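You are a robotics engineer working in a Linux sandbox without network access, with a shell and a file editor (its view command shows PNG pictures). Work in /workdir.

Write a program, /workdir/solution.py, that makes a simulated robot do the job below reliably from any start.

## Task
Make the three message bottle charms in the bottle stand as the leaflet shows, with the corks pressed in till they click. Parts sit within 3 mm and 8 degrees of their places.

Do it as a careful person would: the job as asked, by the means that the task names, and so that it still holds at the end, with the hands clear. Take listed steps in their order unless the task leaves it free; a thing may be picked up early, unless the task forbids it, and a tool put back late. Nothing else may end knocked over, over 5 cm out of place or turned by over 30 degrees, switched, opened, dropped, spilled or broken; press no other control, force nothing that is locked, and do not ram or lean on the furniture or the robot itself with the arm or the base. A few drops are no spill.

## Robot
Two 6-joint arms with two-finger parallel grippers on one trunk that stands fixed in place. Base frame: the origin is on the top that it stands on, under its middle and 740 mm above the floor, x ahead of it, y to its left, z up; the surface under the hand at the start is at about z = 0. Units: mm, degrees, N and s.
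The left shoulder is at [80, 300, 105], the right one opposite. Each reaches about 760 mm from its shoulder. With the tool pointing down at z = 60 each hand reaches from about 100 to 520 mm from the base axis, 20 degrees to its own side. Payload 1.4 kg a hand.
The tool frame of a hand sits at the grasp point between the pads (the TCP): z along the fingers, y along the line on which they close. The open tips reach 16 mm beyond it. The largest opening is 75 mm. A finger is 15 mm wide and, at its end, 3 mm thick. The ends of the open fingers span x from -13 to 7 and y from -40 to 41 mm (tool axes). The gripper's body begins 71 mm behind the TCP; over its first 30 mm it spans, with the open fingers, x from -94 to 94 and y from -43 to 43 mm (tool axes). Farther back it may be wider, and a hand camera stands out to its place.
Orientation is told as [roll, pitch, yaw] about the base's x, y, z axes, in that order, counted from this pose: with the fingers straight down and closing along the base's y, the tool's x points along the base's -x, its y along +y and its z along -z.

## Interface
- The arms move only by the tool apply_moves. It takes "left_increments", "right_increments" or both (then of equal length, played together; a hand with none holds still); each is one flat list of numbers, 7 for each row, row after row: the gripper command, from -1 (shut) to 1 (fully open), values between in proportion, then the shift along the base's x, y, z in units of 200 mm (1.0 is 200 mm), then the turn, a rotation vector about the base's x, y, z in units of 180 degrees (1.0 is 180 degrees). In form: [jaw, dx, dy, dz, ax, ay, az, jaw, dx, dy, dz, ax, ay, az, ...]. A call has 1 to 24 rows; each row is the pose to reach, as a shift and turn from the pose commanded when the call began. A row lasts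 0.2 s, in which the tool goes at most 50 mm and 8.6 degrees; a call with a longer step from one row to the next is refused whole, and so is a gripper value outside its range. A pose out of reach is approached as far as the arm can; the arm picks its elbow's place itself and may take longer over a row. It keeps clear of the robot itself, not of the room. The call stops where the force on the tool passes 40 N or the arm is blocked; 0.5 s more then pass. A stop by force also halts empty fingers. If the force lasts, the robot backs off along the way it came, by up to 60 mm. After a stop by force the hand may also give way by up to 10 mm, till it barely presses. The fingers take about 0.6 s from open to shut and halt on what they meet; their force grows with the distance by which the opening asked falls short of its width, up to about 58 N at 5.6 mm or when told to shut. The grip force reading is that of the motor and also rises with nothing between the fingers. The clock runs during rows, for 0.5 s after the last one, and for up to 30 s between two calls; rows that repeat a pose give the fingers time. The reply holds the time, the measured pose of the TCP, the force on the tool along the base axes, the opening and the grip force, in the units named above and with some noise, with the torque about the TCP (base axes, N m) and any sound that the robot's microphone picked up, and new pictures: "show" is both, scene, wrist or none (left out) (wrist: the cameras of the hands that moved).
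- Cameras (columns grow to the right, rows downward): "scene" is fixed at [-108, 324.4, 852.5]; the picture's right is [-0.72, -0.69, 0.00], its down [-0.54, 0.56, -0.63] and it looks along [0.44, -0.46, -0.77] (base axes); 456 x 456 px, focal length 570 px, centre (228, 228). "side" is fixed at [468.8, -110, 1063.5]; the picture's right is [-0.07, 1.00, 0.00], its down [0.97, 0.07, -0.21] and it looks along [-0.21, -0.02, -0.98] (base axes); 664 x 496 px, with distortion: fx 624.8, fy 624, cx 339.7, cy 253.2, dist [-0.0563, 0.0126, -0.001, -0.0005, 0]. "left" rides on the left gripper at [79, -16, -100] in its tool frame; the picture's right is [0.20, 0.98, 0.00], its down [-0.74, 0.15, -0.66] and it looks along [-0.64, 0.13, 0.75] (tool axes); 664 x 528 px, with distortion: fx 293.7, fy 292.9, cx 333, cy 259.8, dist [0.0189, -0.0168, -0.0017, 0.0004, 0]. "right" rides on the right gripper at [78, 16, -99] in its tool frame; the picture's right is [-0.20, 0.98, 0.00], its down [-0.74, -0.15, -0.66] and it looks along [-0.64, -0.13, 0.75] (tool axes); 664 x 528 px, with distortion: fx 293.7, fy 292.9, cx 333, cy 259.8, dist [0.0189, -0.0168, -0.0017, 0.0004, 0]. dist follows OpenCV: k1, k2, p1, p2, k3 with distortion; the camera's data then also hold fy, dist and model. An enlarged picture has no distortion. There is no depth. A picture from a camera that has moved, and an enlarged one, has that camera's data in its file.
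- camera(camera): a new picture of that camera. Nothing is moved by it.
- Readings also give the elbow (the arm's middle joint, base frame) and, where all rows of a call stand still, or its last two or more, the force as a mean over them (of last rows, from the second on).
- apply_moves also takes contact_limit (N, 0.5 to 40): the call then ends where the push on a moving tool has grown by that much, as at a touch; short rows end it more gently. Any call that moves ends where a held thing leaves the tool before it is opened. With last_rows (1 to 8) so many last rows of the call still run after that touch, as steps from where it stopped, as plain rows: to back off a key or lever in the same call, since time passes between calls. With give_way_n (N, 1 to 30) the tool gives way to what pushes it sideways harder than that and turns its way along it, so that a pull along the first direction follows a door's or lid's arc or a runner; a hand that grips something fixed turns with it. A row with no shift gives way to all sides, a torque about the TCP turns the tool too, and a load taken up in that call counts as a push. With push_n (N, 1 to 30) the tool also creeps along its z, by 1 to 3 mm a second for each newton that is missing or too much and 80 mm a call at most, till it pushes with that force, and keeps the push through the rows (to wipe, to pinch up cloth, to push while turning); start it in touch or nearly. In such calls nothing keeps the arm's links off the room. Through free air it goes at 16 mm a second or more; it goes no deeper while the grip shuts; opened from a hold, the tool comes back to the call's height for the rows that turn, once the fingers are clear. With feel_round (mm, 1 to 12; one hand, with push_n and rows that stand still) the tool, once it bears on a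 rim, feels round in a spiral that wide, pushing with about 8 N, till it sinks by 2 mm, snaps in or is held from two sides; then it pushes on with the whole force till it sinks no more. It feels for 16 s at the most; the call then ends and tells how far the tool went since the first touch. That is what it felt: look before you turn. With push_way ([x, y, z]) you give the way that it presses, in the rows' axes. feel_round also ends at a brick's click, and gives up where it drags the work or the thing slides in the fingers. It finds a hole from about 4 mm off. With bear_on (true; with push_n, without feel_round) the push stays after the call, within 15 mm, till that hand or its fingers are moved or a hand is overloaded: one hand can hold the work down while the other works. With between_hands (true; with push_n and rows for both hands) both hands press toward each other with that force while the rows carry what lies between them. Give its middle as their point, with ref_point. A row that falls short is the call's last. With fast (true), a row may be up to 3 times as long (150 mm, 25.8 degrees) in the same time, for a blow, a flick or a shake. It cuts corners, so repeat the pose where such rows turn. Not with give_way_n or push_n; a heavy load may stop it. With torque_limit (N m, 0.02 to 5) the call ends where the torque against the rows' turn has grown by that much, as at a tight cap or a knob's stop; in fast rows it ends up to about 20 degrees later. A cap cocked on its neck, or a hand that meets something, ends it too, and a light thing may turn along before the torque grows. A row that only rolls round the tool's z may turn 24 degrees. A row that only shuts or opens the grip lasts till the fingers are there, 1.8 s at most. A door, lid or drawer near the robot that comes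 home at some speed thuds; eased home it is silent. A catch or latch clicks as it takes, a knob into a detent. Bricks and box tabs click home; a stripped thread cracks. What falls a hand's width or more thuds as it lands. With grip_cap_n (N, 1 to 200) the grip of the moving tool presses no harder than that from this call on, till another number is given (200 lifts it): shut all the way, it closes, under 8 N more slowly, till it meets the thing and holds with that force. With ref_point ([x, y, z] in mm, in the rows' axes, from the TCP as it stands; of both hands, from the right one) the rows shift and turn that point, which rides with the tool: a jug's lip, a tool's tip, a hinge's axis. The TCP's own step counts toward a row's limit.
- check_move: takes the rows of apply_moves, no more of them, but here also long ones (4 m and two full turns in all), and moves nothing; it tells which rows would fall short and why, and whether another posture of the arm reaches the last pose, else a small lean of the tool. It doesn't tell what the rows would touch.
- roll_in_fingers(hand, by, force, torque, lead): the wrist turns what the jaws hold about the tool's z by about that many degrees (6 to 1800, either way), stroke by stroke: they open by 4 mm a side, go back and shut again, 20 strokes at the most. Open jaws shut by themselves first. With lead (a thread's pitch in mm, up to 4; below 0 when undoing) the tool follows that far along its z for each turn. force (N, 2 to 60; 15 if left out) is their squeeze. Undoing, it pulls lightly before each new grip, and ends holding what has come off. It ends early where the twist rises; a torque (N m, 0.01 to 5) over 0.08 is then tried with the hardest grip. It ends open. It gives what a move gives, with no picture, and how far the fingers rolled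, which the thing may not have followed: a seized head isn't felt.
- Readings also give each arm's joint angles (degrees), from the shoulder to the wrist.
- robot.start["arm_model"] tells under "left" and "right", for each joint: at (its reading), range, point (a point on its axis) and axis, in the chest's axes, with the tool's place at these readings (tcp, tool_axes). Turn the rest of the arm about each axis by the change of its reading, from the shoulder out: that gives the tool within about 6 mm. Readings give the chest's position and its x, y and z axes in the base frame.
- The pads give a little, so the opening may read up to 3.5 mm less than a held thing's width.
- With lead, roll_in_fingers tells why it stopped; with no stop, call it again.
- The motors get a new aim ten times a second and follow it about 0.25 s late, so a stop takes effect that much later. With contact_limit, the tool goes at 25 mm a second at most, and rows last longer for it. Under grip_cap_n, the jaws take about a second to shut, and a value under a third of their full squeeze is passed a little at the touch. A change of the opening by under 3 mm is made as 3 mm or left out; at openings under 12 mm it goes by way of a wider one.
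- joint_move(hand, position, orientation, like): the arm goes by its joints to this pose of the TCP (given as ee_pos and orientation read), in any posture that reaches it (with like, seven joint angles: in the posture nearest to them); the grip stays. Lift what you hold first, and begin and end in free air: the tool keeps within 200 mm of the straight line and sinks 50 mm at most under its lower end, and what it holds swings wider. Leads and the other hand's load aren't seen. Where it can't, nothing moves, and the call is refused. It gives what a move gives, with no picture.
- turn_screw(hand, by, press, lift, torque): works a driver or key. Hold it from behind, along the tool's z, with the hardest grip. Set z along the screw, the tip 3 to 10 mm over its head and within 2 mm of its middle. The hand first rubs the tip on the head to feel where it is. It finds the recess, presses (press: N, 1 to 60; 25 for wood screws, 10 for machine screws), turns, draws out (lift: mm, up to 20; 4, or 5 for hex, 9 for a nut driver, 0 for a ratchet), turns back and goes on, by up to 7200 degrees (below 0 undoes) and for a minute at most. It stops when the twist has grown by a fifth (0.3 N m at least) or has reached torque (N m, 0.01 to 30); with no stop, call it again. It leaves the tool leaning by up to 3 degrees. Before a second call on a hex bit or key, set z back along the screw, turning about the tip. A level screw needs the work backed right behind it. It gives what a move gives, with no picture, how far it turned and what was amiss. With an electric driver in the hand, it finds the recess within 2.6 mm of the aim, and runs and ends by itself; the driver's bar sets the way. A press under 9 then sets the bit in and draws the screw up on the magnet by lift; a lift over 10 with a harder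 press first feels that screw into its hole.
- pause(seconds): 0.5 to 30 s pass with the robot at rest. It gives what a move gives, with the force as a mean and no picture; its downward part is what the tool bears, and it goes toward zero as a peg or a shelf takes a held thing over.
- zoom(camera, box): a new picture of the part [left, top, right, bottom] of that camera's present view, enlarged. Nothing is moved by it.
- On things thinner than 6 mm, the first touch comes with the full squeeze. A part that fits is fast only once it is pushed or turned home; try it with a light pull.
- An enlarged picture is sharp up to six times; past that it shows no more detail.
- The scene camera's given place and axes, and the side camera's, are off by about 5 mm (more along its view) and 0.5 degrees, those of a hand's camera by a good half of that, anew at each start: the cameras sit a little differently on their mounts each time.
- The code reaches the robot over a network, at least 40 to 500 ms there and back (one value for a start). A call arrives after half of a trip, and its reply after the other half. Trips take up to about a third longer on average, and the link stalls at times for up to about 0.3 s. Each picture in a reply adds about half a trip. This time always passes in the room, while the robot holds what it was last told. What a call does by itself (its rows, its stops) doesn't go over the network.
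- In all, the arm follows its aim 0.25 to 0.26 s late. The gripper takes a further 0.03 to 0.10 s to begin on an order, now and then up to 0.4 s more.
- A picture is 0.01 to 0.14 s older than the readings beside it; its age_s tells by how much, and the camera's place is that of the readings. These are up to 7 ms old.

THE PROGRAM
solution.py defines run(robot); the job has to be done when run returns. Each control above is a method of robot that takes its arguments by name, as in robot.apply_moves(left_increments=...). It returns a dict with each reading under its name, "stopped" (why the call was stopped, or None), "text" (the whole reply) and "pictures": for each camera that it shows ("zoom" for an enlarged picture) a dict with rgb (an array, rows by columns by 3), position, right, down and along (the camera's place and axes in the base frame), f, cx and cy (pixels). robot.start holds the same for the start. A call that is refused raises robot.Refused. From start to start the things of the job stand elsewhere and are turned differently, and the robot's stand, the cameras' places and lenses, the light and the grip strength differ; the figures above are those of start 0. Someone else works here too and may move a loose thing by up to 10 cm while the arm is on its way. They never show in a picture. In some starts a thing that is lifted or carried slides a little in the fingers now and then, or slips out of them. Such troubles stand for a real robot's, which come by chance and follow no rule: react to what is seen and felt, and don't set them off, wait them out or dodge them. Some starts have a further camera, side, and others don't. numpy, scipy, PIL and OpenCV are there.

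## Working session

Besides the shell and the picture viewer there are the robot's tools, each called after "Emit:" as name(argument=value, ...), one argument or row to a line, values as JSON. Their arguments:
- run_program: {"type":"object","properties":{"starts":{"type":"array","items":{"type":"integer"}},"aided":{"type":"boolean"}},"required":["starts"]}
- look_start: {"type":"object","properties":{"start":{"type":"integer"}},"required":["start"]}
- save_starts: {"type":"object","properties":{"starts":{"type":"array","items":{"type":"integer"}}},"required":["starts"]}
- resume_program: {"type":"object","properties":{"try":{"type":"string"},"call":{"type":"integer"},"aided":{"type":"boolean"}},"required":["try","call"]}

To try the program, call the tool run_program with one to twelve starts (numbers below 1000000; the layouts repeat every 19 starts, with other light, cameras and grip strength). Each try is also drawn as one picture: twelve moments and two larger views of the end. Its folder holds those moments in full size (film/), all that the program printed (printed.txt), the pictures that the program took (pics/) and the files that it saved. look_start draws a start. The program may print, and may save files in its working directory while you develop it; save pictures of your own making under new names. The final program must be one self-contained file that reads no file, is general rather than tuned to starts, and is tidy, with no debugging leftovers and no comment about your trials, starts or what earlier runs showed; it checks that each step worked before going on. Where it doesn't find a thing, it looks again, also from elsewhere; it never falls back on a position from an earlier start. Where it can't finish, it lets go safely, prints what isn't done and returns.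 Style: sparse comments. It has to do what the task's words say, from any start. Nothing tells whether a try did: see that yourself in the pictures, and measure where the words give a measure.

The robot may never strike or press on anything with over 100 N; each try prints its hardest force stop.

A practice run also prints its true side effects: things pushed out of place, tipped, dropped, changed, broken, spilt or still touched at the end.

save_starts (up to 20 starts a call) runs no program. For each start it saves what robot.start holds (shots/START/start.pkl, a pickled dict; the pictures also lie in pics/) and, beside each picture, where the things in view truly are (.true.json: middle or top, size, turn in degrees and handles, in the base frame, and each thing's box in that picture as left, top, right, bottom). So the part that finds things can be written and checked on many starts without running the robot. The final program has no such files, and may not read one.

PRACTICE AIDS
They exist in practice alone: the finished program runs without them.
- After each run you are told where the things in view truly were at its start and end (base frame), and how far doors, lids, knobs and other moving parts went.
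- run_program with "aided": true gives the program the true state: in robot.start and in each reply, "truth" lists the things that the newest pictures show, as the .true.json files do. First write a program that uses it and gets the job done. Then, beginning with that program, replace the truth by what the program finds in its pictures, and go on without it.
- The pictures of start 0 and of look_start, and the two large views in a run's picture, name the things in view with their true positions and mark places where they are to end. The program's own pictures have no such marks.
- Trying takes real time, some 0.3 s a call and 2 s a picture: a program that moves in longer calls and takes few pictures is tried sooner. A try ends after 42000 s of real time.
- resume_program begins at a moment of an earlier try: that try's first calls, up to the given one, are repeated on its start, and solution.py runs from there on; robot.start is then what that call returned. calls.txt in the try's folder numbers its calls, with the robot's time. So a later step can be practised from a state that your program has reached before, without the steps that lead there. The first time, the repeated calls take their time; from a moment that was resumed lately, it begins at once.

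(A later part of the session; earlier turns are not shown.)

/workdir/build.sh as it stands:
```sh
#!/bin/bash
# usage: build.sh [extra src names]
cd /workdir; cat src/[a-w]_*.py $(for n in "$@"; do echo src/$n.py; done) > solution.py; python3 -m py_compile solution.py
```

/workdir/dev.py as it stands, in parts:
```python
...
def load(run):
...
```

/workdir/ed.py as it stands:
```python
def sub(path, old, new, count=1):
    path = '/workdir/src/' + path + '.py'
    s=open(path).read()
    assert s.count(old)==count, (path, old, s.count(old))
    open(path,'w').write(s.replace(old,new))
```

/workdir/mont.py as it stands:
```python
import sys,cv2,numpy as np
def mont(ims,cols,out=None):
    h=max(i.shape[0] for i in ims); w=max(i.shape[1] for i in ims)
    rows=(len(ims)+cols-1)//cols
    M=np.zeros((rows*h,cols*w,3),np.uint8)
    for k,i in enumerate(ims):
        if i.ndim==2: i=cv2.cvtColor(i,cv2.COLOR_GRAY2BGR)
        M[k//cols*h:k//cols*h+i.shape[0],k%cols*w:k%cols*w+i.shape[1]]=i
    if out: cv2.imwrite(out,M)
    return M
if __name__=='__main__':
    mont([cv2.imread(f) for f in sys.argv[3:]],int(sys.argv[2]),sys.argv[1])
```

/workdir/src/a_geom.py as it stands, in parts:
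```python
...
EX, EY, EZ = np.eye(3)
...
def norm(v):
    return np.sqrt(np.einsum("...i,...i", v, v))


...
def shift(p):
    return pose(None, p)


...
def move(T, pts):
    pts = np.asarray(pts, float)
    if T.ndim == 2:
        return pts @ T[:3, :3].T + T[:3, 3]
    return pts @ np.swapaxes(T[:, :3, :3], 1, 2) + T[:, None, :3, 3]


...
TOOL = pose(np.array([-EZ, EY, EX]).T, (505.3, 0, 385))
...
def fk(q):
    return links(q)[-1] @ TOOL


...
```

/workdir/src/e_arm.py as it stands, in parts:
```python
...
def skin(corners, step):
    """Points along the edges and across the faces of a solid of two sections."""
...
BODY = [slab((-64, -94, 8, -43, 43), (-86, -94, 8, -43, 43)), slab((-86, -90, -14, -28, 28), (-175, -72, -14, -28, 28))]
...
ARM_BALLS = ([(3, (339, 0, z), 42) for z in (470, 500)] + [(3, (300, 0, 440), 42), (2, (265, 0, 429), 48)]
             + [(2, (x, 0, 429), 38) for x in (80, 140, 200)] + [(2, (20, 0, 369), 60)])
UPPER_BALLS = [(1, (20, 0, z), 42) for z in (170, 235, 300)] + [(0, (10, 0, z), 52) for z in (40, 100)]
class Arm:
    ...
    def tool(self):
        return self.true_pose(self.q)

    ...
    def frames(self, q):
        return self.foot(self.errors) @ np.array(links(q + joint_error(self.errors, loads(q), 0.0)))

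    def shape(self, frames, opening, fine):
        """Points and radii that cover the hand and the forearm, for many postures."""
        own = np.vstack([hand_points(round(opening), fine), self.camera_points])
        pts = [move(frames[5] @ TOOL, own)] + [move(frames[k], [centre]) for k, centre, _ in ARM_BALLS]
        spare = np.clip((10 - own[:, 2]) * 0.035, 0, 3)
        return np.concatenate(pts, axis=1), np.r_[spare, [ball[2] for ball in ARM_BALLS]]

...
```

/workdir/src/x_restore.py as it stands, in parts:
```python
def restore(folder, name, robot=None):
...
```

View /workdir/v/a.png

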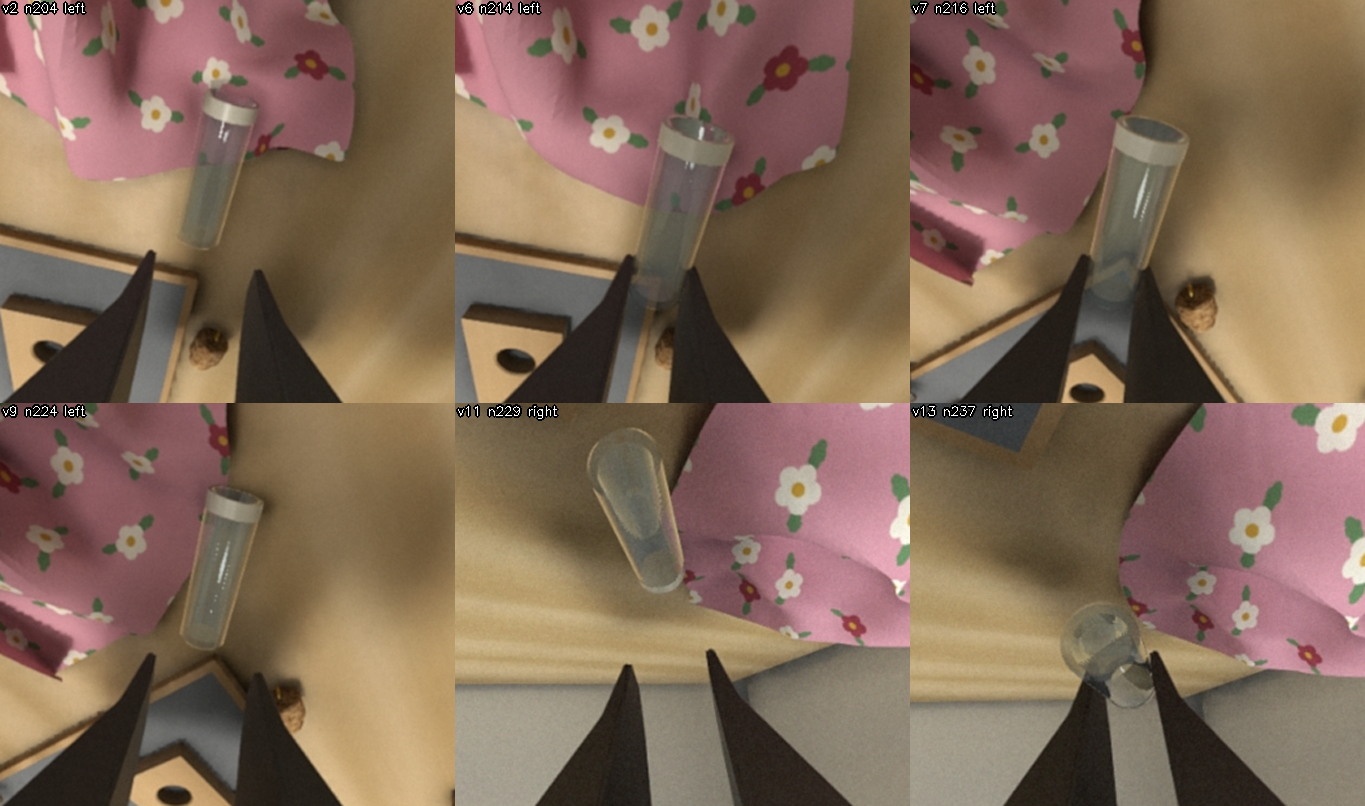

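```bash
cd /workdir; n=$(grep -m1 "robot's body" runs/020_start46/log.txt | sed 's/\[\([0-9]*\).*/\1/'); ./lg.sh 020_start46 $((n-30)) $((n+40)) "line|NOT|seated|command|look|follow|jaw" 260 | head -20; cat lg.sh
```

```text
[141] seen f34 bottle [534.3 100.5 7.7] [0.99 -0.11 0.01] q0.79 c0.82 m0.007 k1.0 err [0.6 -0.8 -2.3] tilt 89/90
[141] PLAN bottle [533 100 10] [0.99 -0.11 -0 ] left relay cost 62 at [18.8 0 3.1] lean 118 open 33.5 3s
[155] gauge f36 bottle [160 -62.8 54.2] [-0.38 -0.93 0.01] q0.54 at [17.9 -0.2 1.6] ax [-0.88 0.01 0.47] err [-0.5 -0.4 -0.8] tilt 90/90
[163] PLAN bottle [160 -64 10] [-0.38 -0.92 -0 ] right home cost 54 at [5.1 -0 10.8] lean -44 open 33.5 3s
[169] TEXT right hand out of reach, approached as far as the arm can: row 2 (row 2: the arm would meet the robot's body; short by 9.0 mm and 0.0 degrees)
[169] TROUBLE install bottle 2 the right arm was stopped: the pose is out of reach
[170] BEGIN install bottle 2 clock 290.8
[173] seen f39 bottle [159.4 -63 10.6] [-0.38 -0.92 0.02] q0.59 c0.62 m0.055 k1.0 err [-0.1 0.4 0.6] tilt 89/90
[173] PLAN bottle [160 -63 10] [-0.38 -0.93 0.01] right home cost 59 at [3.9 0 9.7] lean -40 open 33.5 1s
[178] TEXT right hand out of reach, approached as far as the arm can: row 1 (row 1: the arm would meet the robot's body; short by 8.0 mm and 1.0 degrees)
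[178] TROUBLE install bottle 2 the right arm was stopped: the pose is out of reach
[179] BEGIN install bottle 2 clock 303.8
[182] seen f41 bottle [159.6 -63.1 10.7] [-0.39 -0.92 0.02] q0.61 c0.63 m0.053 k1.0 err [0.1 0.4 0.7] tilt 89/90
[182] PLAN bottle [160 -63 10] [-0.38 -0.92 0.01] right relay cost 35 at [-19 0 12] lean -90 open 33.5 6s
[195] gauge f43 bottle [163.3 -15.8 54.4] [-0.33 -0.95 -0.02] q0.51 at [-19.4 0 11.3] ax [1 -0.01 0.01] err [0.5 0.7 0.4] tilt 91/90
[203] PLAN bottle [160 -15 10] [-0.34 -0.94 0 ] right home cost 30 at [-9.2 -0 27.6] lean -40 open 33.5 1s
#!/bin/bash
# lg.sh run from to [grep -v pattern]: log lines between two call numbers
awk -v a=$2 -v b=$3 '{n=substr($1,2)+0; if (n>=a && n<=b) print}' /workdir/runs/$1/log.txt | grep -v -E "${4:-zzzz}" | sed -E 's/ [0-9]+s\]/]/; s/\[ +/[/g; s/ +/ /g; s/\. / /g; s/\.\]/]/g' | cut -c1-${5:-170}
```

```bash
cd /workdir; ./lg.sh 020_start46 163 180 "NOT|seated|command|follow|jaw" 200 | head -20; grep -l "robot's body" runs/*/log.txt; grep -h "TEXT" runs/0{1[5-9],2}*/log.txt | sed -E 's/^\[[0-9]+ [0-9]+s\] //; s/[0-9.]+/N/g' | sort | uniq -c | sort -rn | head -20 | cut -c1-220
```

```text
[163] PLAN bottle [160 -64 10] [-0.38 -0.92 -0 ] right home cost 54 at [5.1 -0 10.8] lean -44 open 33.5 3s
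[167] look v68 right [75 -35 62 17 9 -1] [] inno [0.37 0.16]
[169] TEXT right hand out of reach, approached as far as the arm can: row 2 (row 2: the arm would meet the robot's body; short by 9.0 mm and 0.0 degrees)
[169] line right left [-0.65 -0.95 8.99] 0.71 F [0.2 -0.3 0.7] w 32.9
[169] TROUBLE install bottle 2 the right arm was stopped: the pose is out of reach
[170] BEGIN install bottle 2 clock 290.8
[172] look v70 right [62 -7 25 59 1 29] ['bo', 'st'] inno [0.42 0.11]
[173] seen f39 bottle [159.4 -63 10.6] [-0.38 -0.92 0.02] q0.59 c0.62 m0.055 k1.0 err [-0.1 0.4 0.6] tilt 89/90
[173] PLAN bottle [160 -63 10] [-0.38 -0.93 0.01] right home cost 59 at [3.9 0 9.7] lean -40 open 33.5 1s
[176] look v72 right [68 -37 65 14 0 0] [] inno [0.99 0.05]
[178] TEXT right hand out of reach, approached as far as the arm can: row 1 (row 1: the arm would meet the robot's body; short by 8.0 mm and 1.0 degrees)
[178] line right left [-1.46 -0.07 16.85] 1.24 F [0.5 1.3 0.3] w 32.9
[178] TROUBLE install bottle 2 the right arm was stopped: the pose is out of reach
[179] BEGIN install bottle 2 clock 303.8
runs/019_start32/log.txt
runs/019_start33/log.txt
runs/020_start46/log.txt
     40 TEXT heard: snap
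     15 TEXT right hand out of reach, approached as far as the arm can: row N (row N: the arm would meet the robot's body; short by N mm and N degrees)
      2 TEXT stopped in row N (right hand): the held thing left the tool; the commanded pose is now the measured one
      1 TEXT right hand out of reach, approached as far as the arm can: row N (row N: joint N at its end (N is at the shoulder); short by N mm and N degrees)
      1 TEXT heard: pop
```

```bash
cd /workdir; for r in 019_start32 019_start33; do grep -B6 "robot's body" runs/$r/log.txt | grep -E "look|body|PLAN" | sed -E 's/ +/ /g; s/right hand out of reach, approached as far as the arm can//' | cut -c1-150 | head -14; done; cat > t49.py <<'E'
from dev import *
for run,snap in (('020_start46','t169'),('020_start46','t178')):
    cell=restore('runs/'+run,snap); arm=cell.arms['right']
    fr=arm.frames(arm.q[None]); pts,r=arm.shape(fr,33,True); pts=pts[0]
    trunk=np.hypot(pts[:, 0] - 8 + 0.22 * np.maximum(pts[:, 2] - 100, 0), pts[:, 1]) - 58-r
    print(arm.q, 'tool',arm.tool[:3,3], 'trunk',trunk.min(),pts[trunk.argmin()])
    hand = move(fr[5] @ TOOL, np.vstack([arm.camera_points[:27], skin(BODY[0], 45), [(0, 0, 16)]]))
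    print([round(float(norm(hand - move(fr[k], [c])).min(1)[0] - rad)) for k,c,rad in ARM_BALLS + UPPER_BALLS if k<3])
    print([move(fr[k],[c])[0,0].round() for k,c,_ in ARM_BALLS+UPPER_BALLS])
E
python3 t49.py; grep -n "LOW\b.*=\|HIGH\b.*=" src/a_geom.py
```

```text
[160 301s] look v61 right [ 86. -10. 59. 74. 48. -48.] ['bo', 'sc'] inno [0.57 0.15]
[162 304s] TEXT : row 1 (row 1: the arm would meet the robot's body; short by 8.0 mm and 0.0 degrees)
[163 305s] TEXT : row 1 (row 1: the arm would meet the robot's body; short by 5.0 mm and 0.0 degrees)
[164 305s] look v63 right [ 86. -10. 59. 74. 48. -48.] ['bo', 'sc'] inno [0.52 0.12]
[166 308s] TEXT : row 1 (row 1: the arm would meet the robot's body; short by 5.0 mm and 0.0 degrees)
[167 309s] TEXT : row 2 (row 2: the arm would meet the robot's body; short by 3.0 mm and 0.0 degrees)
[172 315s] TEXT : row 2 (row 2: the arm would meet the robot's body; short by 4.0 mm and 0.0 degrees)
[354 658s] look v135 right [ 87. -12. 58. 78. 48. -47.] ['bo', 'sc'] inno [0.61 0.17]
[356 661s] TEXT : row 2 (row 2: the arm would meet the robot's body; short by 8.0 mm and 1.0 degrees)
[357 662s] TEXT : row 1 (row 1: the arm would meet the robot's body; short by 5.0 mm and 0.0 degrees)
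[502 879s] look v188 right [ 80. -21. 59. 70. 41. -63.] ['bo', 'st'] inno [0.44 0.13]
[504 881s] TEXT : row 2 (row 2: the arm would meet the robot's body; short by 6.0 mm and 2.0 degrees)
[505 882s] TEXT : row 1 (row 1: the arm would meet the robot's body; short by 5.0 mm and 0.0 degrees)
[506 883s] look v190 right [ 79. -22. 60. 68. 39. -65.] ['bo', 'st'] inno [0.76 0.14]
[310 565s] look v113 right [-65. -39. 56. 69. -55. -86.] ['st'] inno [0.56 0.1 ]
[316 573s] TEXT : row 3 (row 3: the arm would meet the robot's body; short by 4.0 mm and 0.0 degrees)
[ 74.88 -33.71  63.24  14.97   9.22  -0.58] tool [153.08 -63.89  56.17] trunk 49.712780975065186 [101.93 -50.43 116.81]
[107, 265, 215, 168, 275, 102, 163, 226, 43, 44]
[array([ 107., -110.,  231.]), array([112., -90., 252.]), array([  94., -157.,  237.]), array([  85., -189.,  254.]), array([  42., -343.,  347.]), array([  56., -293.,  317.]), array([  70., -243.,  287.]), array([  21., -422.,  325.]), array([  53., -316.,  160.]), array([  43., -351.,  214.]), array([  32., -385.,  268.]), array([  62., -291.,   41.]), array([  61., -291.,  101.])]
[ 68.06 -37.47  64.56  14.41   0.14   0.04] tool [156.5  -66.18  62.31] trunk 62.84550907737675 [107.98 -65.54 118.73]
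[107, 264, 214, 167, 275, 101, 162, 225, 42, 42]
[array([ 125., -127.,  236.]), array([ 132., -108.,  259.]), array([ 107., -173.,  239.]), array([  94., -204.,  254.]), array([  32., -355.,  340.]), array([  52., -306.,  312.]), array([  72., -257.,  285.]), array([   2., -430.,  315.]), array([  50., -319.,  157.]), array([  34., -355.,  209.]), array([  19., -392.,  260.]), array([  63., -291.,   41.]), array([  62., -292.,  101.])]
123:LOW = np.array([-140, -86, -86, -87, -86, -117.0])
124:HIGH = np.array([140, 116, 83, 87, 86, 117.0])
158:    return np.nan_to_num(np.minimum(q - LOW, HIGH - q).min(-1), nan=-99.0)
```

```bash
cd /workdir; cat > t49.py <<'E'
from dev import *
def clear(q,drop):
    T=shift(-EZ*drop)@fk(np.array(q,float)); out=[]
    for pts in (skin(BODY[0],20),np.array([(79,16,-100.)]),np.array([(0,0,16.)])):
        p=move(T,pts); k=np.argmin([min(norm(x-(0,0,z)) for z in (40,70,100)) for x in p]); out.append((round(min(norm(p[k]-(0,0,z)) for z in (40,70,100))),p[k].round().tolist()))
    return out
for q,d in (([74.88,-33.71,63.24,14.97,9.22,-0.58],0),([68.06,-37.47,64.56,14.41,0.14,0.04],0),([86,-10,59,74,48,-48],15),([87,-12,58,78,48,-47],22),([80,-21,59,70,41,-63],20),([-65,-39,56,69,-55,-86],30)): print('stop',clear(q,d))
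rows=[]
for run in glob.glob('runs/020_*'):
    V=pickle.load(open(run+'/views.pkl','rb'))
    for v in V:
        if v['tag']=='wide' and v['hand']=='right' and v['tool'][2,3]<130: rows.append((clear(v['q'],25),v['q'].round(),v['grasp'] is not None))
rows.sort(key=lambda r:r[0][0][0])
for r in rows[:14]: print(r)
print(len(rows),[rows[k][0][0][0] for k in (20,40,80,160)])
E
python3 t49.py
```

```text
stop [(190, [70.0, 176.0, 113.0]), (131, [30.0, 128.0, 69.0]), (268, [98.0, 250.0, 47.0])]
stop [(187, [78.0, 169.0, 115.0]), (129, [33.0, 125.0, 71.0]), (268, [100.0, 248.0, 54.0])]
stop [(83, [46.0, 69.0, 98.0]), (164, [108.0, 62.0, 207.0]), (169, [161.0, 51.0, 76.0])]
stop [(80, [44.0, 66.0, 101.0]), (164, [105.0, 60.0, 211.0]), (168, [160.0, 49.0, 81.0])]
stop [(82, [36.0, 74.0, 69.0]), (170, [131.0, 49.0, 195.0]), (169, [161.0, 52.0, 57.0])]
stop [(80, [64.0, -48.0, 103.0]), (98, [27.0, -94.0, 53.0]), (171, [162.0, -54.0, 52.0])]
([(101, [91.0, -44.0, 111.0]), (191, [153.0, -49.0, 204.0]), (159, [159.0, 4.0, 73.0])], array([-61.,   1.,  49.,  81., -41.,  37.]), True)
([(101, [94.0, -37.0, 103.0]), (181, [152.0, -53.0, 182.0]), (159, [158.0, 3.0, 52.0])], array([-61.,   6.,  51.,  76., -41.,  36.]), True)
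([(101, [94.0, -37.0, 103.0]), (180, [151.0, -54.0, 182.0]), (159, [158.0, 4.0, 53.0])], array([-61.,   7.,  51.,  76., -42.,  35.]), True)
([(101, [94.0, -38.0, 102.0]), (180, [150.0, -56.0, 181.0]), (159, [159.0, 3.0, 53.0])], array([-62.,   8.,  51.,  76., -42.,  34.]), True)
([(102, [95.0, -37.0, 104.0]), (182, [153.0, -53.0, 182.0]), (160, [160.0, 3.0, 53.0])], array([-61.,   6.,  51.,  76., -42.,  36.]), True)
([(103, [66.0, 79.0, 101.0]), (147, [23.0, 145.0, 51.0]), (194, [160.0, 110.0, 51.0])], array([ 75., -36.,  57.,  57.,  55.,  77.]), True)
([(103, [66.0, 79.0, 80.0]), (148, [23.0, 145.0, 30.0]), (194, [160.0, 110.0, 30.0])], array([ 75., -35.,  61.,  52.,  55.,  77.]), True)
([(119, [106.0, 53.0, 60.0]), (248, [126.0, 205.0, 161.0]), (221, [107.0, 193.0, 21.0])], array([ 24., -19.,  57.,  51., -32.,  98.]), False)
([(122, [115.0, 42.0, 108.0]), (163, [141.0, 10.0, 181.0]), (158, [158.0, -4.0, 41.0])], array([ 43.,   3.,  41.,  76.,  28., -39.]), True)
([(123, [117.0, -24.0, 127.0]), (116, [81.0, 66.0, 151.0]), (159, [159.0, 3.0, 50.0])], array([ -2., -27.,  42.,  65.,   4.,  29.]), True)
([(123, [98.0, 66.0, 135.0]), (130, [30.0, 126.0, 113.0]), (190, [155.0, 109.0, 50.0])], array([ 46., -34.,  48.,  55.,  21.,  43.]), True)
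([(125, [115.0, 40.0, 129.0]), (175, [142.0, 8.0, 202.0]), (158, [158.0, -5.0, 63.0])], array([ 42.,   0.,  38.,  81.,  28., -40.]), True)
([(126, [116.0, 10.0, 147.0]), (152, [108.0, -65.0, 183.0]), (158, [158.0, -2.0, 67.0])], array([ 12., -20.,  35.,  75.,   0., -51.]), True)
([(128, [118.0, 23.0, 146.0]), (137, [98.0, -51.0, 181.0]), (157, [157.0, 5.0, 66.0])], array([ 12., -19.,  34.,  74.,  -1., -42.]), True)
387 [137, 163, 205, 254]
```

```bash
cd /workdir; python3 - <<'E'
from ed import sub
sub('e_arm','[(0, (10, 0, z), 52) for z in (40, 100)]','[(0, (10, 0, 40), 70), (0, (10, 0, 100), 52)]')
sub('i_job','''        except Trouble as trouble:
            print(f"Mishap''','''        except (Trouble, self.robot.Refused, ValueError, IndexError, cv2.error) as trouble:
            print(f"Mishap''')
E
grep -n "class Trouble" -A3 src/a_geom.py; ./build.sh x_dev x_exp; cp -r src bak/c8b
```

```text
16:class Trouble(Exception):
17-    """A step did not work out."""
18-
19-
```

Emit:
run_program(
  starts=[71,69,73,74,75,68,67,64,63,70],
  aided=true,
)

```text
start 71: the program ran to its end; ended at 1294 s after 713 calls; force stops 0; side effects: none; picture: runs/027_start71/film.png
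truly, at the start (base frame, mm): charm bottle middle [417.0, -26.0, 10.0], turned -88.0 degrees; pink glass pearl middle [192.0, -452.0, 15.0], turned 63.0 degrees; blue paper scroll middle [289.0, -589.0, 23.0], turned -18.0 degrees; charm bottle middle [374.0, -101.0, 37.0], turned 17.0 degrees; yellow glass pearl middle [347.0, -644.0, 15.0], turned -59.0 degrees; green paper scroll middle [351.0, -513.0, 23.0], turned 6.0 degrees; charm bottle middle [349.0, 136.0, 10.0], turned 169.0 degrees; teal glass pearl middle [257.0, -485.0, 15.0], turned 93.0 degrees; red paper scroll middle [379.0, -535.0, 23.0], turned -84.0 degrees; cork stopper middle [340.0, -233.0, 10.0], turned -78.0 degrees; cork stopper middle [459.0, 58.0, 10.0], turned 10.0 degrees; cork stopper middle [238.0, -203.0, 10.0], turned -91.0 degrees; black glass pearl middle [207.0, -527.0, 18.0], turned -90.0 degrees; scroll board middle [257.0, -552.0, 9.0], turned -90.0 degrees; floral fabric middle [287.0, 230.0, 23.0], its own corners [[220.0, 320.0, 5.0], [161.0, 224.0, 0.0], [297.0, 142.0, 24.0], [409.0, 142.0, 2.0]], 22% lying open; purple paper scroll middle [317.0, -577.0, 23.0], turned -90.0 degrees
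truly, at the end (base frame, mm): charm bottle middle [217.0, -297.0, 41.0], turned 20.0 degrees; pink glass pearl middle [217.0, -242.0, 22.0], turned 137.0 degrees; blue paper scroll middle [216.0, -240.0, 43.0], turned 43.0 degrees; charm bottle middle [217.0, -241.0, 41.0], turned -19.0 degrees; yellow glass pearl middle [216.0, -298.0, 22.0], turned -51.0 degrees; green paper scroll middle [217.0, -296.0, 43.0], turned 29.0 degrees; charm bottle middle [218.0, -353.0, 41.0], turned 161.0 degrees; teal glass pearl middle [217.0, -353.0, 22.0], turned 123.0 degrees; red paper scroll middle [218.0, -353.0, 43.0], turned -78.0 degrees; cork stopper middle [217.0, -297.0, 76.0], turned -93.0 degrees; cork stopper middle [218.0, -353.0, 76.0], turned 89.0 degrees; cork stopper middle [217.0, -241.0, 76.0], turned -88.0 degrees; floral fabric middle [287.0, 230.0, 23.0], its own corners [[220.0, 320.0, 5.0], [161.0, 224.0, 0.0], [296.0, 142.0, 24.0], [410.0, 142.0, 2.0]], 23% lying open; bottle stand middle [217.0, -297.0, 11.0], turned -90.0 degrees; bottle charm leaflet middle [526.0, -302.0, 133.0], turned -91.0 degrees
fabric 0 True
fabric 29 False
fabric 22 True

start 69: the program ran to its end; ended at 862 s after 571 calls; force stops 0; side effects: none; picture: runs/027_start69/film.png
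truly, at the start (base frame, mm): charm bottle middle [522.0, 102.0, 10.0], turned 86.0 degrees; pink glass pearl middle [352.0, -471.0, 15.0], turned -132.0 degrees; blue paper scroll middle [331.0, -385.0, 23.0], turned 23.0 degrees; charm bottle middle [433.0, -44.0, 37.0], turned -27.0 degrees; yellow glass pearl middle [493.0, -501.0, 7.0], turned -91.0 degrees; green paper scroll middle [337.0, -347.0, 23.0], turned -164.0 degrees; charm bottle middle [325.0, -50.0, 37.0], turned -59.0 degrees; teal glass pearl middle [418.0, -553.0, 15.0], turned 109.0 degrees; red paper scroll middle [435.0, -473.0, 23.0], turned -140.0 degrees; cork stopper middle [418.0, 179.0, 18.0], turned -114.0 degrees; cork stopper middle [355.0, 144.0, 18.0], turned -53.0 degrees; cork stopper middle [462.0, 77.0, 18.0], turned -99.0 degrees; floral fabric middle [387.0, 330.0, 24.0], its own corners [[320.0, 420.0, 5.0], [261.0, 324.0, 0.0], [400.0, 241.0, 26.0], [510.0, 243.0, 1.0]], 23% lying open; black glass pearl middle [299.0, -419.0, 18.0], turned -91.0 degrees; scroll board middle [348.0, -444.0, 9.0], turned -91.0 degrees; purple paper scroll middle [408.0, -470.0, 23.0], turned -91.0 degrees
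truly, at the end (base frame, mm): charm bottle middle [317.0, -253.0, 41.0], turned 141.0 degrees; blue paper scroll middle [317.0, -142.0, 43.0], turned 70.0 degrees; charm bottle middle [317.0, -197.0, 41.0], turned -43.0 degrees; yellow glass pearl middle [316.0, -196.0, 22.0], turned -69.0 degrees; green paper scroll middle [318.0, -197.0, 43.0], turned -135.0 degrees; charm bottle middle [317.0, -141.0, 41.0], turned -75.0 degrees; red paper scroll middle [317.0, -254.0, 43.0], turned -112.0 degrees; cork stopper middle [317.0, -253.0, 76.0], turned 92.0 degrees; cork stopper middle [317.0, -197.0, 76.0], turned 90.0 degrees; cork stopper middle [317.0, -141.0, 76.0], turned 90.0 degrees; black glass pearl middle [299.0, -418.0, 18.0], turned -91.0 degrees; bottle stand middle [317.0, -197.0, 11.0], turned -90.0 degrees; floral fabric middle [387.0, 330.0, 24.0], its own corners [[320.0, 420.0, 5.0], [261.0, 324.0, 0.0], [400.0, 241.0, 26.0], [510.0, 243.0, 1.0]], 23% lying open; scroll board middle [348.0, -444.0, 9.0], turned -91.0 degrees
fabric 29 True

start 73: the program ran to its end; ended at 825 s after 602 calls; force stops 0; side effects: none; picture: runs/027_start73/film.png
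truly, at the start (base frame, mm): charm bottle middle [539.0, 150.0, 10.0], turned -89.0 degrees; pink glass pearl middle [354.0, -515.0, 15.0], turned 86.0 degrees; blue paper scroll middle [324.0, -487.0, 23.0], turned -176.0 degrees; charm bottle middle [328.0, -59.0, 37.0], turned 165.0 degrees; green paper scroll middle [346.0, -390.0, 23.0], turned -26.0 degrees; charm bottle middle [320.0, 192.0, 29.0], turned -21.0 degrees; teal glass pearl middle [433.0, -525.0, 15.0], turned -134.0 degrees; red paper scroll middle [467.0, -339.0, 23.0], turned 36.0 degrees; cork stopper middle [472.0, 77.0, 18.0], turned -1.0 degrees; cork stopper middle [539.0, 78.0, 10.0], turned -136.0 degrees; cork stopper middle [382.0, -10.0, 18.0], turned 129.0 degrees; floral fabric middle [387.0, 330.0, 24.0], its own corners [[320.0, 420.0, 5.0], [261.0, 324.0, 0.0], [400.0, 241.0, 26.0], [510.0, 243.0, 1.0]], 23% lying open; black glass pearl middle [293.0, -407.0, 18.0], turned -89.0 degrees; scroll board middle [343.0, -431.0, 9.0], turned -89.0 degrees; purple paper scroll middle [404.0, -455.0, 23.0], turned -89.0 degrees; bottle board middle [363.0, 47.0, 10.0], turned -91.0 degrees
truly, at the end (base frame, mm): charm bottle middle [317.0, -252.0, 41.0], turned -69.0 degrees; pink glass pearl middle [318.0, -140.0, 22.0], turned 154.0 degrees; blue paper scroll middle [318.0, -141.0, 43.0], turned -103.0 degrees; charm bottle middle [317.0, -141.0, 41.0], turned 158.0 degrees; yellow glass pearl middle [317.0, -197.0, 22.0], turned 123.0 degrees; green paper scroll middle [316.0, -197.0, 43.0], turned 11.0 degrees; charm bottle middle [317.0, -196.0, 41.0], turned -59.0 degrees; teal glass pearl middle [318.0, -251.0, 22.0], turned -72.0 degrees; red paper scroll middle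 [317.0, -253.0, 43.0], turned 50.0 degrees; cork stopper middle [317.0, -196.0, 76.0], turned 91.0 degrees; cork stopper middle [317.0, -252.0, 76.0], turned 89.0 degrees; cork stopper middle [317.0, -141.0, 76.0], turned 92.0 degrees; black glass pearl middle [293.0, -406.0, 18.0], turned -89.0 degrees; bottle stand middle [317.0, -197.0, 11.0], turned -90.0 degrees; floral fabric middle [387.0, 330.0, 24.0], its own corners [[320.0, 420.0, 5.0], [261.0, 324.0, 0.0], [400.0, 241.0, 26.0], [510.0, 243.0, 1.0]], 23% lying open; scroll board middle [343.0, -430.0, 9.0], turned -89.0 degrees

start 74: the program ran to its end; ended at 1011 s after 690 calls; force stops 0; side effects: none; picture: runs/027_start74/film.png
truly, at the start (base frame, mm): charm bottle middle [500.0, -47.0, 10.0], turned 90.0 degrees; pink glass pearl middle [449.0, -587.0, 7.0], turned 3.0 degrees; blue paper scroll middle [478.0, -372.0, 23.0], turned 0.0 degrees; charm bottle middle [456.0, -15.0, 37.0], turned 95.0 degrees; yellow glass pearl middle [466.0, -548.0, 15.0], turned -68.0 degrees; green paper scroll middle [386.0, -621.0, 15.0], turned 116.0 degrees; charm bottle middle [455.0, 70.0, 37.0], turned -106.0 degrees; teal glass pearl middle [367.0, -351.0, 15.0], turned -58.0 degrees; red paper scroll middle [496.0, -477.0, 15.0], turned 129.0 degrees; cork stopper middle [350.0, 33.0, 18.0], turned 39.0 degrees; cork stopper middle [414.0, -74.0, 18.0], turned -145.0 degrees; cork stopper middle [335.0, -62.0, 18.0], turned 96.0 degrees; floral fabric middle [387.0, 330.0, 24.0], its own corners [[320.0, 420.0, 5.0], [261.0, 324.0, 0.0], [400.0, 241.0, 26.0], [510.0, 243.0, 1.0]], 23% lying open; black glass pearl middle [307.0, -427.0, 18.0], turned -90.0 degrees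; scroll board middle [357.0, -452.0, 9.0], turned -90.0 degrees; purple paper scroll middle [417.0, -477.0, 23.0], turned -90.0 degrees
truly, at the end (base frame, mm): charm bottle middle [317.0, -198.0, 41.0], turned 5.0 degrees; pink glass pearl middle [316.0, -141.0, 22.0], turned -26.0 degrees; blue paper scroll middle [319.0, -141.0, 43.0], turned 40.0 degrees; charm bottle middle [317.0, -254.0, 41.0], turned 70.0 degrees; yellow glass pearl middle [317.0, -199.0, 22.0], turned -32.0 degrees; green paper scroll middle [317.0, -197.0, 43.0], turned -176.0 degrees; charm bottle middle [317.0, -141.0, 41.0], turned -65.0 degrees; teal glass pearl middle [317.0, -255.0, 22.0], turned -37.0 degrees; red paper scroll middle [318.0, -253.0, 43.0], turned 163.0 degrees; cork stopper middle [317.0, -254.0, 76.0], turned 89.0 degrees; cork stopper middle [317.0, -198.0, 76.0], turned -91.0 degrees; cork stopper middle [317.0, -141.0, 76.0], turned -90.0 degrees; black glass pearl middle [307.0, -427.0, 18.0], turned -90.0 degrees; bottle stand middle [317.0, -197.0, 11.0], turned -90.0 degrees; floral fabric middle [387.0, 330.0, 24.0], its own corners [[320.0, 420.0, 5.0], [261.0, 324.0, 0.0], [400.0, 241.0, 26.0], [510.0, 243.0, 1.0]], 23% lying open; scroll board middle [357.0, -452.0, 9.0], turned -90.0 degrees
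T130 install bottle 0 the bottle does not go in

start 75: the program ran to its end; ended at 933 s after 678 calls; force stops 0; side effects: none; picture: runs/027_start75/film.png
truly, at the start (base frame, mm): charm bottle middle [335.0, -146.0, 10.0], turned 178.0 degrees; blue paper scroll middle [393.0, -374.0, 15.0], turned 6.0 degrees; charm bottle middle [382.0, 102.0, 10.0], turned -100.0 degrees; yellow glass pearl middle [255.0, -569.0, 15.0], turned 38.0 degrees; green paper scroll middle [375.0, -635.0, 15.0], turned -71.0 degrees; charm bottle middle [274.0, -93.0, 37.0], turned 88.0 degrees; teal glass pearl middle [238.0, -637.0, 7.0], turned -66.0 degrees; red paper scroll middle [319.0, -636.0, 15.0], turned 142.0 degrees; cork stopper middle [235.0, -18.0, 18.0], turned 19.0 degrees; cork stopper middle [205.0, -96.0, 18.0], turned 90.0 degrees; cork stopper middle [359.0, 55.0, 11.0], turned 4.0 degrees; bottle charm leaflet middle [523.0, -307.0, 133.0], turned -92.0 degrees; floral fabric middle [287.0, 280.0, 24.0], its own corners [[220.0, 370.0, 5.0], [161.0, 274.0, 0.0], [300.0, 191.0, 26.0], [410.0, 193.0, 1.0]], 23% lying open; bottle stand middle [217.0, -247.0, 11.0], turned -90.0 degrees; purple paper scroll middle [317.0, -527.0, 23.0], turned -90.0 degrees; scroll board middle [257.0, -502.0, 9.0], turned -90.0 degrees
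truly, at the end (base frame, mm): charm bottle middle [217.0, -247.0, 41.0], turned 9.0 degrees; pink glass pearl middle [218.0, -191.0, 22.0], turned -139.0 degrees; blue paper scroll middle [216.0, -191.0, 43.0], turned 119.0 degrees; charm bottle middle [217.0, -303.0, 41.0], turned -83.0 degrees; yellow glass pearl middle [218.0, -247.0, 22.0], turned 113.0 degrees; green paper scroll middle [218.0, -246.0, 43.0], turned -27.0 degrees; charm bottle middle [217.0, -191.0, 41.0], turned 77.0 degrees; teal glass pearl middle [218.0, -303.0, 22.0], turned 9.0 degrees; red paper scroll middle [216.0, -302.0, 43.0], turned 171.0 degrees; cork stopper middle [217.0, -303.0, 76.0], turned 93.0 degrees; cork stopper middle [217.0, -191.0, 76.0], turned -90.0 degrees; cork stopper middle [217.0, -247.0, 76.0], turned -92.0 degrees; floral fabric middle [287.0, 280.0, 24.0], its own corners [[220.0, 370.0, 5.0], [161.0, 274.0, 0.0], [300.0, 191.0, 26.0], [410.0, 193.0, 1.0]], 23% lying open; bottle stand middle [217.0, -247.0, 11.0], turned -90.0 degrees; bottle charm leaflet middle [523.0, -307.0, 133.0], turned -92.0 degrees; black glass pearl middle [207.0, -477.0, 18.0], turned -90.0 degrees
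T211 install bottle 2 the right arm was stopped: stopped in row 6 (right hand): the held thing left the tool; the commanded pose is now the measured one
T497 install cork 1 the right arm was stopped: stopped in row 5 (right hand): the held thing left the tool; the commanded pose is now the measured one

start 68: the program ran to its end; ended at 1144 s after 655 calls; force stops 0; side effects: none; picture: runs/027_start68/film.png
truly, at the start (base frame, mm): charm bottle middle [296.0, -5.0, 37.0], turned 36.0 degrees; pink glass pearl middle [444.0, -646.0, 7.0], turned 110.0 degrees; blue paper scroll middle [410.0, -665.0, 23.0], turned -50.0 degrees; charm bottle middle [306.0, 77.0, 37.0], turned 47.0 degrees; yellow glass pearl middle [305.0, -559.0, 15.0], turned 144.0 degrees; green paper scroll middle [450.0, -518.0, 15.0], turned 24.0 degrees; charm bottle middle [383.0, 91.0, 29.0], turned 73.0 degrees; teal glass pearl middle [338.0, -583.0, 15.0], turned -23.0 degrees; red paper scroll middle [383.0, -434.0, 23.0], turned -78.0 degrees; cork stopper middle [368.0, -151.0, 18.0], turned -15.0 degrees; cork stopper middle [458.0, -146.0, 11.0], turned -27.0 degrees; cork stopper middle [255.0, -143.0, 18.0], turned 89.0 degrees; floral fabric middle [337.0, 230.0, 24.0], its own corners [[270.0, 320.0, 5.0], [211.0, 224.0, 0.0], [350.0, 141.0, 26.0], [460.0, 143.0, 1.0]], 23% lying open; black glass pearl middle [257.0, -527.0, 18.0], turned -90.0 degrees; scroll board middle [307.0, -552.0, 9.0], turned -90.0 degrees; purple paper scroll middle [367.0, -577.0, 23.0], turned -90.0 degrees
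truly, at the end (base frame, mm): charm bottle middle [267.0, -240.0, 41.0], turned -3.0 degrees; pink glass pearl middle [267.0, -241.0, 22.0], turned 125.0 degrees; blue paper scroll middle [267.0, -240.0, 43.0], turned 6.0 degrees; charm bottle middle [268.0, -297.0, 41.0], turned -18.0 degrees; yellow glass pearl middle [267.0, -297.0, 22.0], turned -164.0 degrees; green paper scroll middle [268.0, -297.0, 43.0], turned 81.0 degrees; charm bottle middle [267.0, -353.0, 41.0], turned 37.0 degrees; teal glass pearl middle [266.0, -353.0, 22.0], turned -52.0 degrees; red paper scroll middle [268.0, -353.0, 43.0], turned -98.0 degrees; cork stopper middle [268.0, -297.0, 76.0], turned 90.0 degrees; cork stopper middle [267.0, -353.0, 76.0], turned -92.0 degrees; cork stopper middle [267.0, -240.0, 76.0], turned -87.0 degrees; bottle stand middle [267.0, -297.0, 11.0], turned -90.0 degrees; floral fabric middle [337.0, 230.0, 24.0], its own corners [[270.0, 320.0, 5.0], [211.0, 224.0, 0.0], [350.0, 141.0, 26.0], [460.0, 143.0, 1.0]], 23% lying open
fabric 26 True
T192 install bottle 2 the bottle does not go in
T313 install pearl 2 the teal pearl does not show in the fingers

start 67: the program ran to its end; ended at 1001 s after 674 calls; force stops 0; side effects: none; picture: runs/027_start67/film.png
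truly, at the start (base frame, mm): charm bottle middle [454.0, -75.0, 22.0], turned 78.0 degrees; pink glass pearl middle [399.0, -593.0, 15.0], turned 53.0 degrees; blue paper scroll middle [316.0, -445.0, 23.0], turned -24.0 degrees; charm bottle middle [471.0, -46.0, 10.0], turned 79.0 degrees; yellow glass pearl middle [316.0, -485.0, 15.0], turned 151.0 degrees; green paper scroll middle [447.0, -674.0, 15.0], turned 30.0 degrees; charm bottle middle [321.0, 33.0, 37.0], turned 167.0 degrees; teal glass pearl middle [268.0, -447.0, 15.0], turned -84.0 degrees; red paper scroll middle [309.0, -569.0, 23.0], turned 143.0 degrees; cork stopper middle [465.0, -197.0, 10.0], turned 137.0 degrees; cork stopper middle [419.0, -13.0, 18.0], turned -53.0 degrees; cork stopper middle [263.0, -139.0, 18.0], turned 26.0 degrees; black glass pearl middle [257.0, -527.0, 18.0], turned -90.0 degrees; floral fabric middle [337.0, 230.0, 24.0], its own corners [[270.0, 320.0, 5.0], [211.0, 224.0, 0.0], [350.0, 141.0, 26.0], [460.0, 143.0, 1.0]], 23% lying open; scroll board middle [307.0, -552.0, 9.0], turned -90.0 degrees; purple paper scroll middle [367.0, -577.0, 23.0], turned -90.0 degrees
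truly, at the end (base frame, mm): charm bottle middle [267.0, -297.0, 41.0], turned -138.0 degrees; blue paper scroll middle [266.0, -241.0, 43.0], turned 21.0 degrees; charm bottle middle [267.0, -353.0, 41.0], turned 31.0 degrees; yellow glass pearl middle [268.0, -297.0, 22.0], turned -172.0 degrees; green paper scroll middle [267.0, -298.0, 43.0], turned 71.0 degrees; charm bottle middle [267.0, -241.0, 41.0], turned 127.0 degrees; teal glass pearl middle [268.0, -352.0, 22.0], turned -66.0 degrees; red paper scroll middle [267.0, -353.0, 43.0], turned 175.0 degrees; cork stopper middle [267.0, -297.0, 76.0], turned 89.0 degrees; cork stopper middle [267.0, -353.0, 76.0], turned -89.0 degrees; cork stopper middle [267.0, -241.0, 76.0], turned 89.0 degrees; bottle stand middle [267.0, -297.0, 11.0], turned -90.0 degrees; floral fabric middle [337.0, 230.0, 24.0], its own corners [[270.0, 320.0, 5.0], [211.0, 224.0, 0.0], [350.0, 141.0, 26.0], [460.0, 143.0, 1.0]], 23% lying open; bottle charm leaflet middle [574.0, -283.0, 133.0], turned -89.0 degrees
T108 install bottle 1 no room to take the bottle

start 64: the program ran to its end; ended at 928 s after 693 calls; force stops 0; side effects: none; picture: runs/027_start64/film.png
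truly, at the start (base frame, mm): charm bottle middle [382.0, 68.0, 37.0], turned 52.0 degrees; pink glass pearl middle [448.0, -476.0, 15.0], turned 162.0 degrees; blue paper scroll middle [447.0, -569.0, 23.0], turned 73.0 degrees; charm bottle middle [348.0, 167.0, 37.0], turned 72.0 degrees; yellow glass pearl middle [355.0, -550.0, 15.0], turned -16.0 degrees; green paper scroll middle [351.0, -379.0, 23.0], turned 158.0 degrees; charm bottle middle [405.0, 175.0, 37.0], turned 161.0 degrees; teal glass pearl middle [450.0, -422.0, 15.0], turned 24.0 degrees; red paper scroll middle [302.0, -540.0, 23.0], turned 156.0 degrees; cork stopper middle [472.0, -11.0, 18.0], turned -131.0 degrees; cork stopper middle [468.0, 203.0, 14.0], turned 66.0 degrees; cork stopper middle [482.0, 84.0, 18.0], turned -129.0 degrees; floral fabric middle [387.0, 330.0, 24.0], its own corners [[320.0, 420.0, 5.0], [261.0, 324.0, 0.0], [400.0, 241.0, 26.0], [510.0, 243.0, 1.0]], 23% lying open; black glass pearl middle [313.0, -425.0, 18.0], turned -93.0 degrees; scroll board middle [361.0, -453.0, 9.0], turned -93.0 degrees; purple paper scroll middle [419.0, -481.0, 23.0], turned -93.0 degrees
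truly, at the end (base frame, mm): charm bottle middle [317.0, -141.0, 41.0], turned 40.0 degrees; pink glass pearl middle [316.0, -141.0, 22.0], turned -160.0 degrees; blue paper scroll middle [319.0, -141.0, 43.0], turned 154.0 degrees; charm bottle middle [317.0, -197.0, 41.0], turned 34.0 degrees; green paper scroll middle [317.0, -198.0, 43.0], turned -167.0 degrees; charm bottle middle [317.0, -254.0, 41.0], turned 112.0 degrees; teal glass pearl middle [318.0, -253.0, 22.0], turned 41.0 degrees; cork stopper middle [317.0, -197.0, 76.0], turned -92.0 degrees; cork stopper middle [317.0, -141.0, 76.0], turned 90.0 degrees; cork stopper middle [317.0, -254.0, 76.0], turned -92.0 degrees; bottle stand middle [317.0, -197.0, 11.0], turned -90.0 degrees; black glass pearl middle [313.0, -425.0, 18.0], turned -93.0 degrees; floral fabric middle [387.0, 330.0, 24.0], its own corners [[320.0, 420.0, 5.0], [261.0, 324.0, 0.0], [400.0, 241.0, 26.0], [510.0, 243.0, 1.0]], 23% lying open
fabric 34 True
fabric 22 True

start 63: the program ran to its end; ended at 850 s after 595 calls; force stops 0; side effects: none; picture: runs/027_start63/film.png
truly, at the start (base frame, mm): charm bottle middle [387.0, 68.0, 37.0], turned 126.0 degrees; pink glass pearl middle [372.0, -318.0, 7.0], turned 53.0 degrees; blue paper scroll middle [264.0, -578.0, 23.0], turned -159.0 degrees; charm bottle middle [231.0, -76.0, 37.0], turned 50.0 degrees; yellow glass pearl middle [363.0, -383.0, 15.0], turned -80.0 degrees; green paper scroll middle [346.0, -479.0, 23.0], turned -160.0 degrees; charm bottle middle [265.0, -27.0, 37.0], turned -180.0 degrees; teal glass pearl middle [224.0, -361.0, 15.0], turned -153.0 degrees; red paper scroll middle [242.0, -501.0, 23.0], turned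 -178.0 degrees; cork stopper middle [302.0, 146.0, 18.0], turned -93.0 degrees; cork stopper middle [350.0, 202.0, 10.0], turned 87.0 degrees; cork stopper middle [257.0, 140.0, 18.0], turned -161.0 degrees; bottle charm leaflet middle [528.0, -257.0, 133.0], turned -91.0 degrees; floral fabric middle [287.0, 330.0, 24.0], its own corners [[220.0, 420.0, 5.0], [161.0, 324.0, 0.0], [300.0, 241.0, 26.0], [410.0, 243.0, 1.0]], 23% lying open; purple paper scroll middle [317.0, -492.0, 23.0], turned -91.0 degrees; bottle stand middle [217.0, -197.0, 11.0], turned -90.0 degrees
truly, at the end (base frame, mm): charm bottle middle [218.0, -253.0, 41.0], turned 50.0 degrees; pink glass pearl middle [218.0, -140.0, 22.0], turned 61.0 degrees; blue paper scroll middle [215.0, -141.0, 43.0], turned -59.0 degrees; charm bottle middle [217.0, -141.0, 41.0], turned 43.0 degrees; yellow glass pearl middle [217.0, -198.0, 22.0], turned -25.0 degrees; green paper scroll middle [217.0, -195.0, 43.0], turned -94.0 degrees; charm bottle middle [217.0, -196.0, 41.0], turned 142.0 degrees; teal glass pearl middle [217.0, -254.0, 22.0], turned -151.0 degrees; red paper scroll middle [217.0, -254.0, 43.0], turned -135.0 degrees; cork stopper middle [217.0, -196.0, 76.0], turned -89.0 degrees; cork stopper middle [218.0, -253.0, 76.0], turned 88.0 degrees; cork stopper middle [217.0, -141.0, 76.0], turned -90.0 degrees; floral fabric middle [287.0, 330.0, 24.0], its own corners [[220.0, 420.0, 5.0], [161.0, 324.0, 0.0], [300.0, 241.0, 26.0], [410.0, 243.0, 1.0]], 23% lying open; bottle stand middle [217.0, -197.0, 11.0], turned -90.0 degrees; black glass pearl middle [208.0, -439.0, 18.0], turned -91.0 degrees; bottle charm leaflet middle [528.0, -257.0, 133.0], turned -91.0 degrees
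fabric 33 True
fabric 20 True

start 70: the program ran to its end; ended at 1178 s after 643 calls; force stops 0; side effects: none; picture: runs/027_start70/film.png
truly, at the start (base frame, mm): charm bottle middle [420.0, -13.0, 10.0], turned 89.0 degrees; pink glass pearl middle [223.0, -369.0, 7.0], turned -2.0 degrees; blue paper scroll middle [271.0, -566.0, 23.0], turned 58.0 degrees; charm bottle middle [382.0, 181.0, 10.0], turned 179.0 degrees; yellow glass pearl middle [288.0, -461.0, 15.0], turned 153.0 degrees; green paper scroll middle [225.0, -415.0, 23.0], turned 165.0 degrees; charm bottle middle [262.0, 120.0, 37.0], turned -113.0 degrees; teal glass pearl middle [240.0, -571.0, 15.0], turned -61.0 degrees; red paper scroll middle [237.0, -494.0, 23.0], turned -18.0 degrees; cork stopper middle [402.0, 86.0, 10.0], turned -101.0 degrees; cork stopper middle [466.0, -57.0, 10.0], turned 8.0 degrees; cork stopper middle [209.0, 125.0, 18.0], turned 39.0 degrees; bottle charm leaflet middle [521.0, -321.0, 133.0], turned -91.0 degrees; floral fabric middle [288.0, 280.0, 22.0], its own corners [[221.0, 371.0, 6.0], [161.0, 274.0, 0.0], [301.0, 191.0, 23.0], [410.0, 196.0, 1.0]], 23% lying open; bottle stand middle [217.0, -247.0, 11.0], turned -90.0 degrees; purple paper scroll middle [317.0, -527.0, 23.0], turned -90.0 degrees
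truly, at the end (base frame, mm): charm bottle middle [217.0, -302.0, 41.0], turned -108.0 degrees; pink glass pearl middle [217.0, -190.0, 22.0], turned 115.0 degrees; blue paper scroll middle [218.0, -192.0, 43.0], turned 141.0 degrees; charm bottle middle [217.0, -246.0, 41.0], turned -177.0 degrees; yellow glass pearl middle [218.0, -246.0, 22.0], turned 175.0 degrees; green paper scroll middle [216.0, -247.0, 43.0], turned 173.0 degrees; charm bottle middle [217.0, -191.0, 41.0], turned -170.0 degrees; teal glass pearl middle [218.0, -303.0, 21.0], turned -67.0 degrees; red paper scroll middle [216.0, -302.0, 43.0], turned 3.0 degrees; cork stopper middle [217.0, -302.0, 76.0], turned 92.0 degrees; cork stopper middle [217.0, -191.0, 76.0], turned -91.0 degrees; cork stopper middle [217.0, -246.0, 76.0], turned 90.0 degrees; floral fabric middle [288.0, 280.0, 22.0], its own corners [[221.0, 370.0, 6.0], [161.0, 274.0, 0.0], [302.0, 190.0, 23.0], [412.0, 197.0, 2.0]], 23% lying open; bottle stand middle [217.0, -247.0, 11.0], turned -90.0 degrees; bottle charm leaflet middle [521.0, -321.0, 133.0], turned -91.0 degrees; black glass pearl middle [207.0, -477.0, 18.0], turned -90.0 degrees
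T104 install bottle 1 the left arm was stopped: stopped in row 5 (left hand): the held thing left the tool; the commanded pose is now the measured one
fabric 11 True
```

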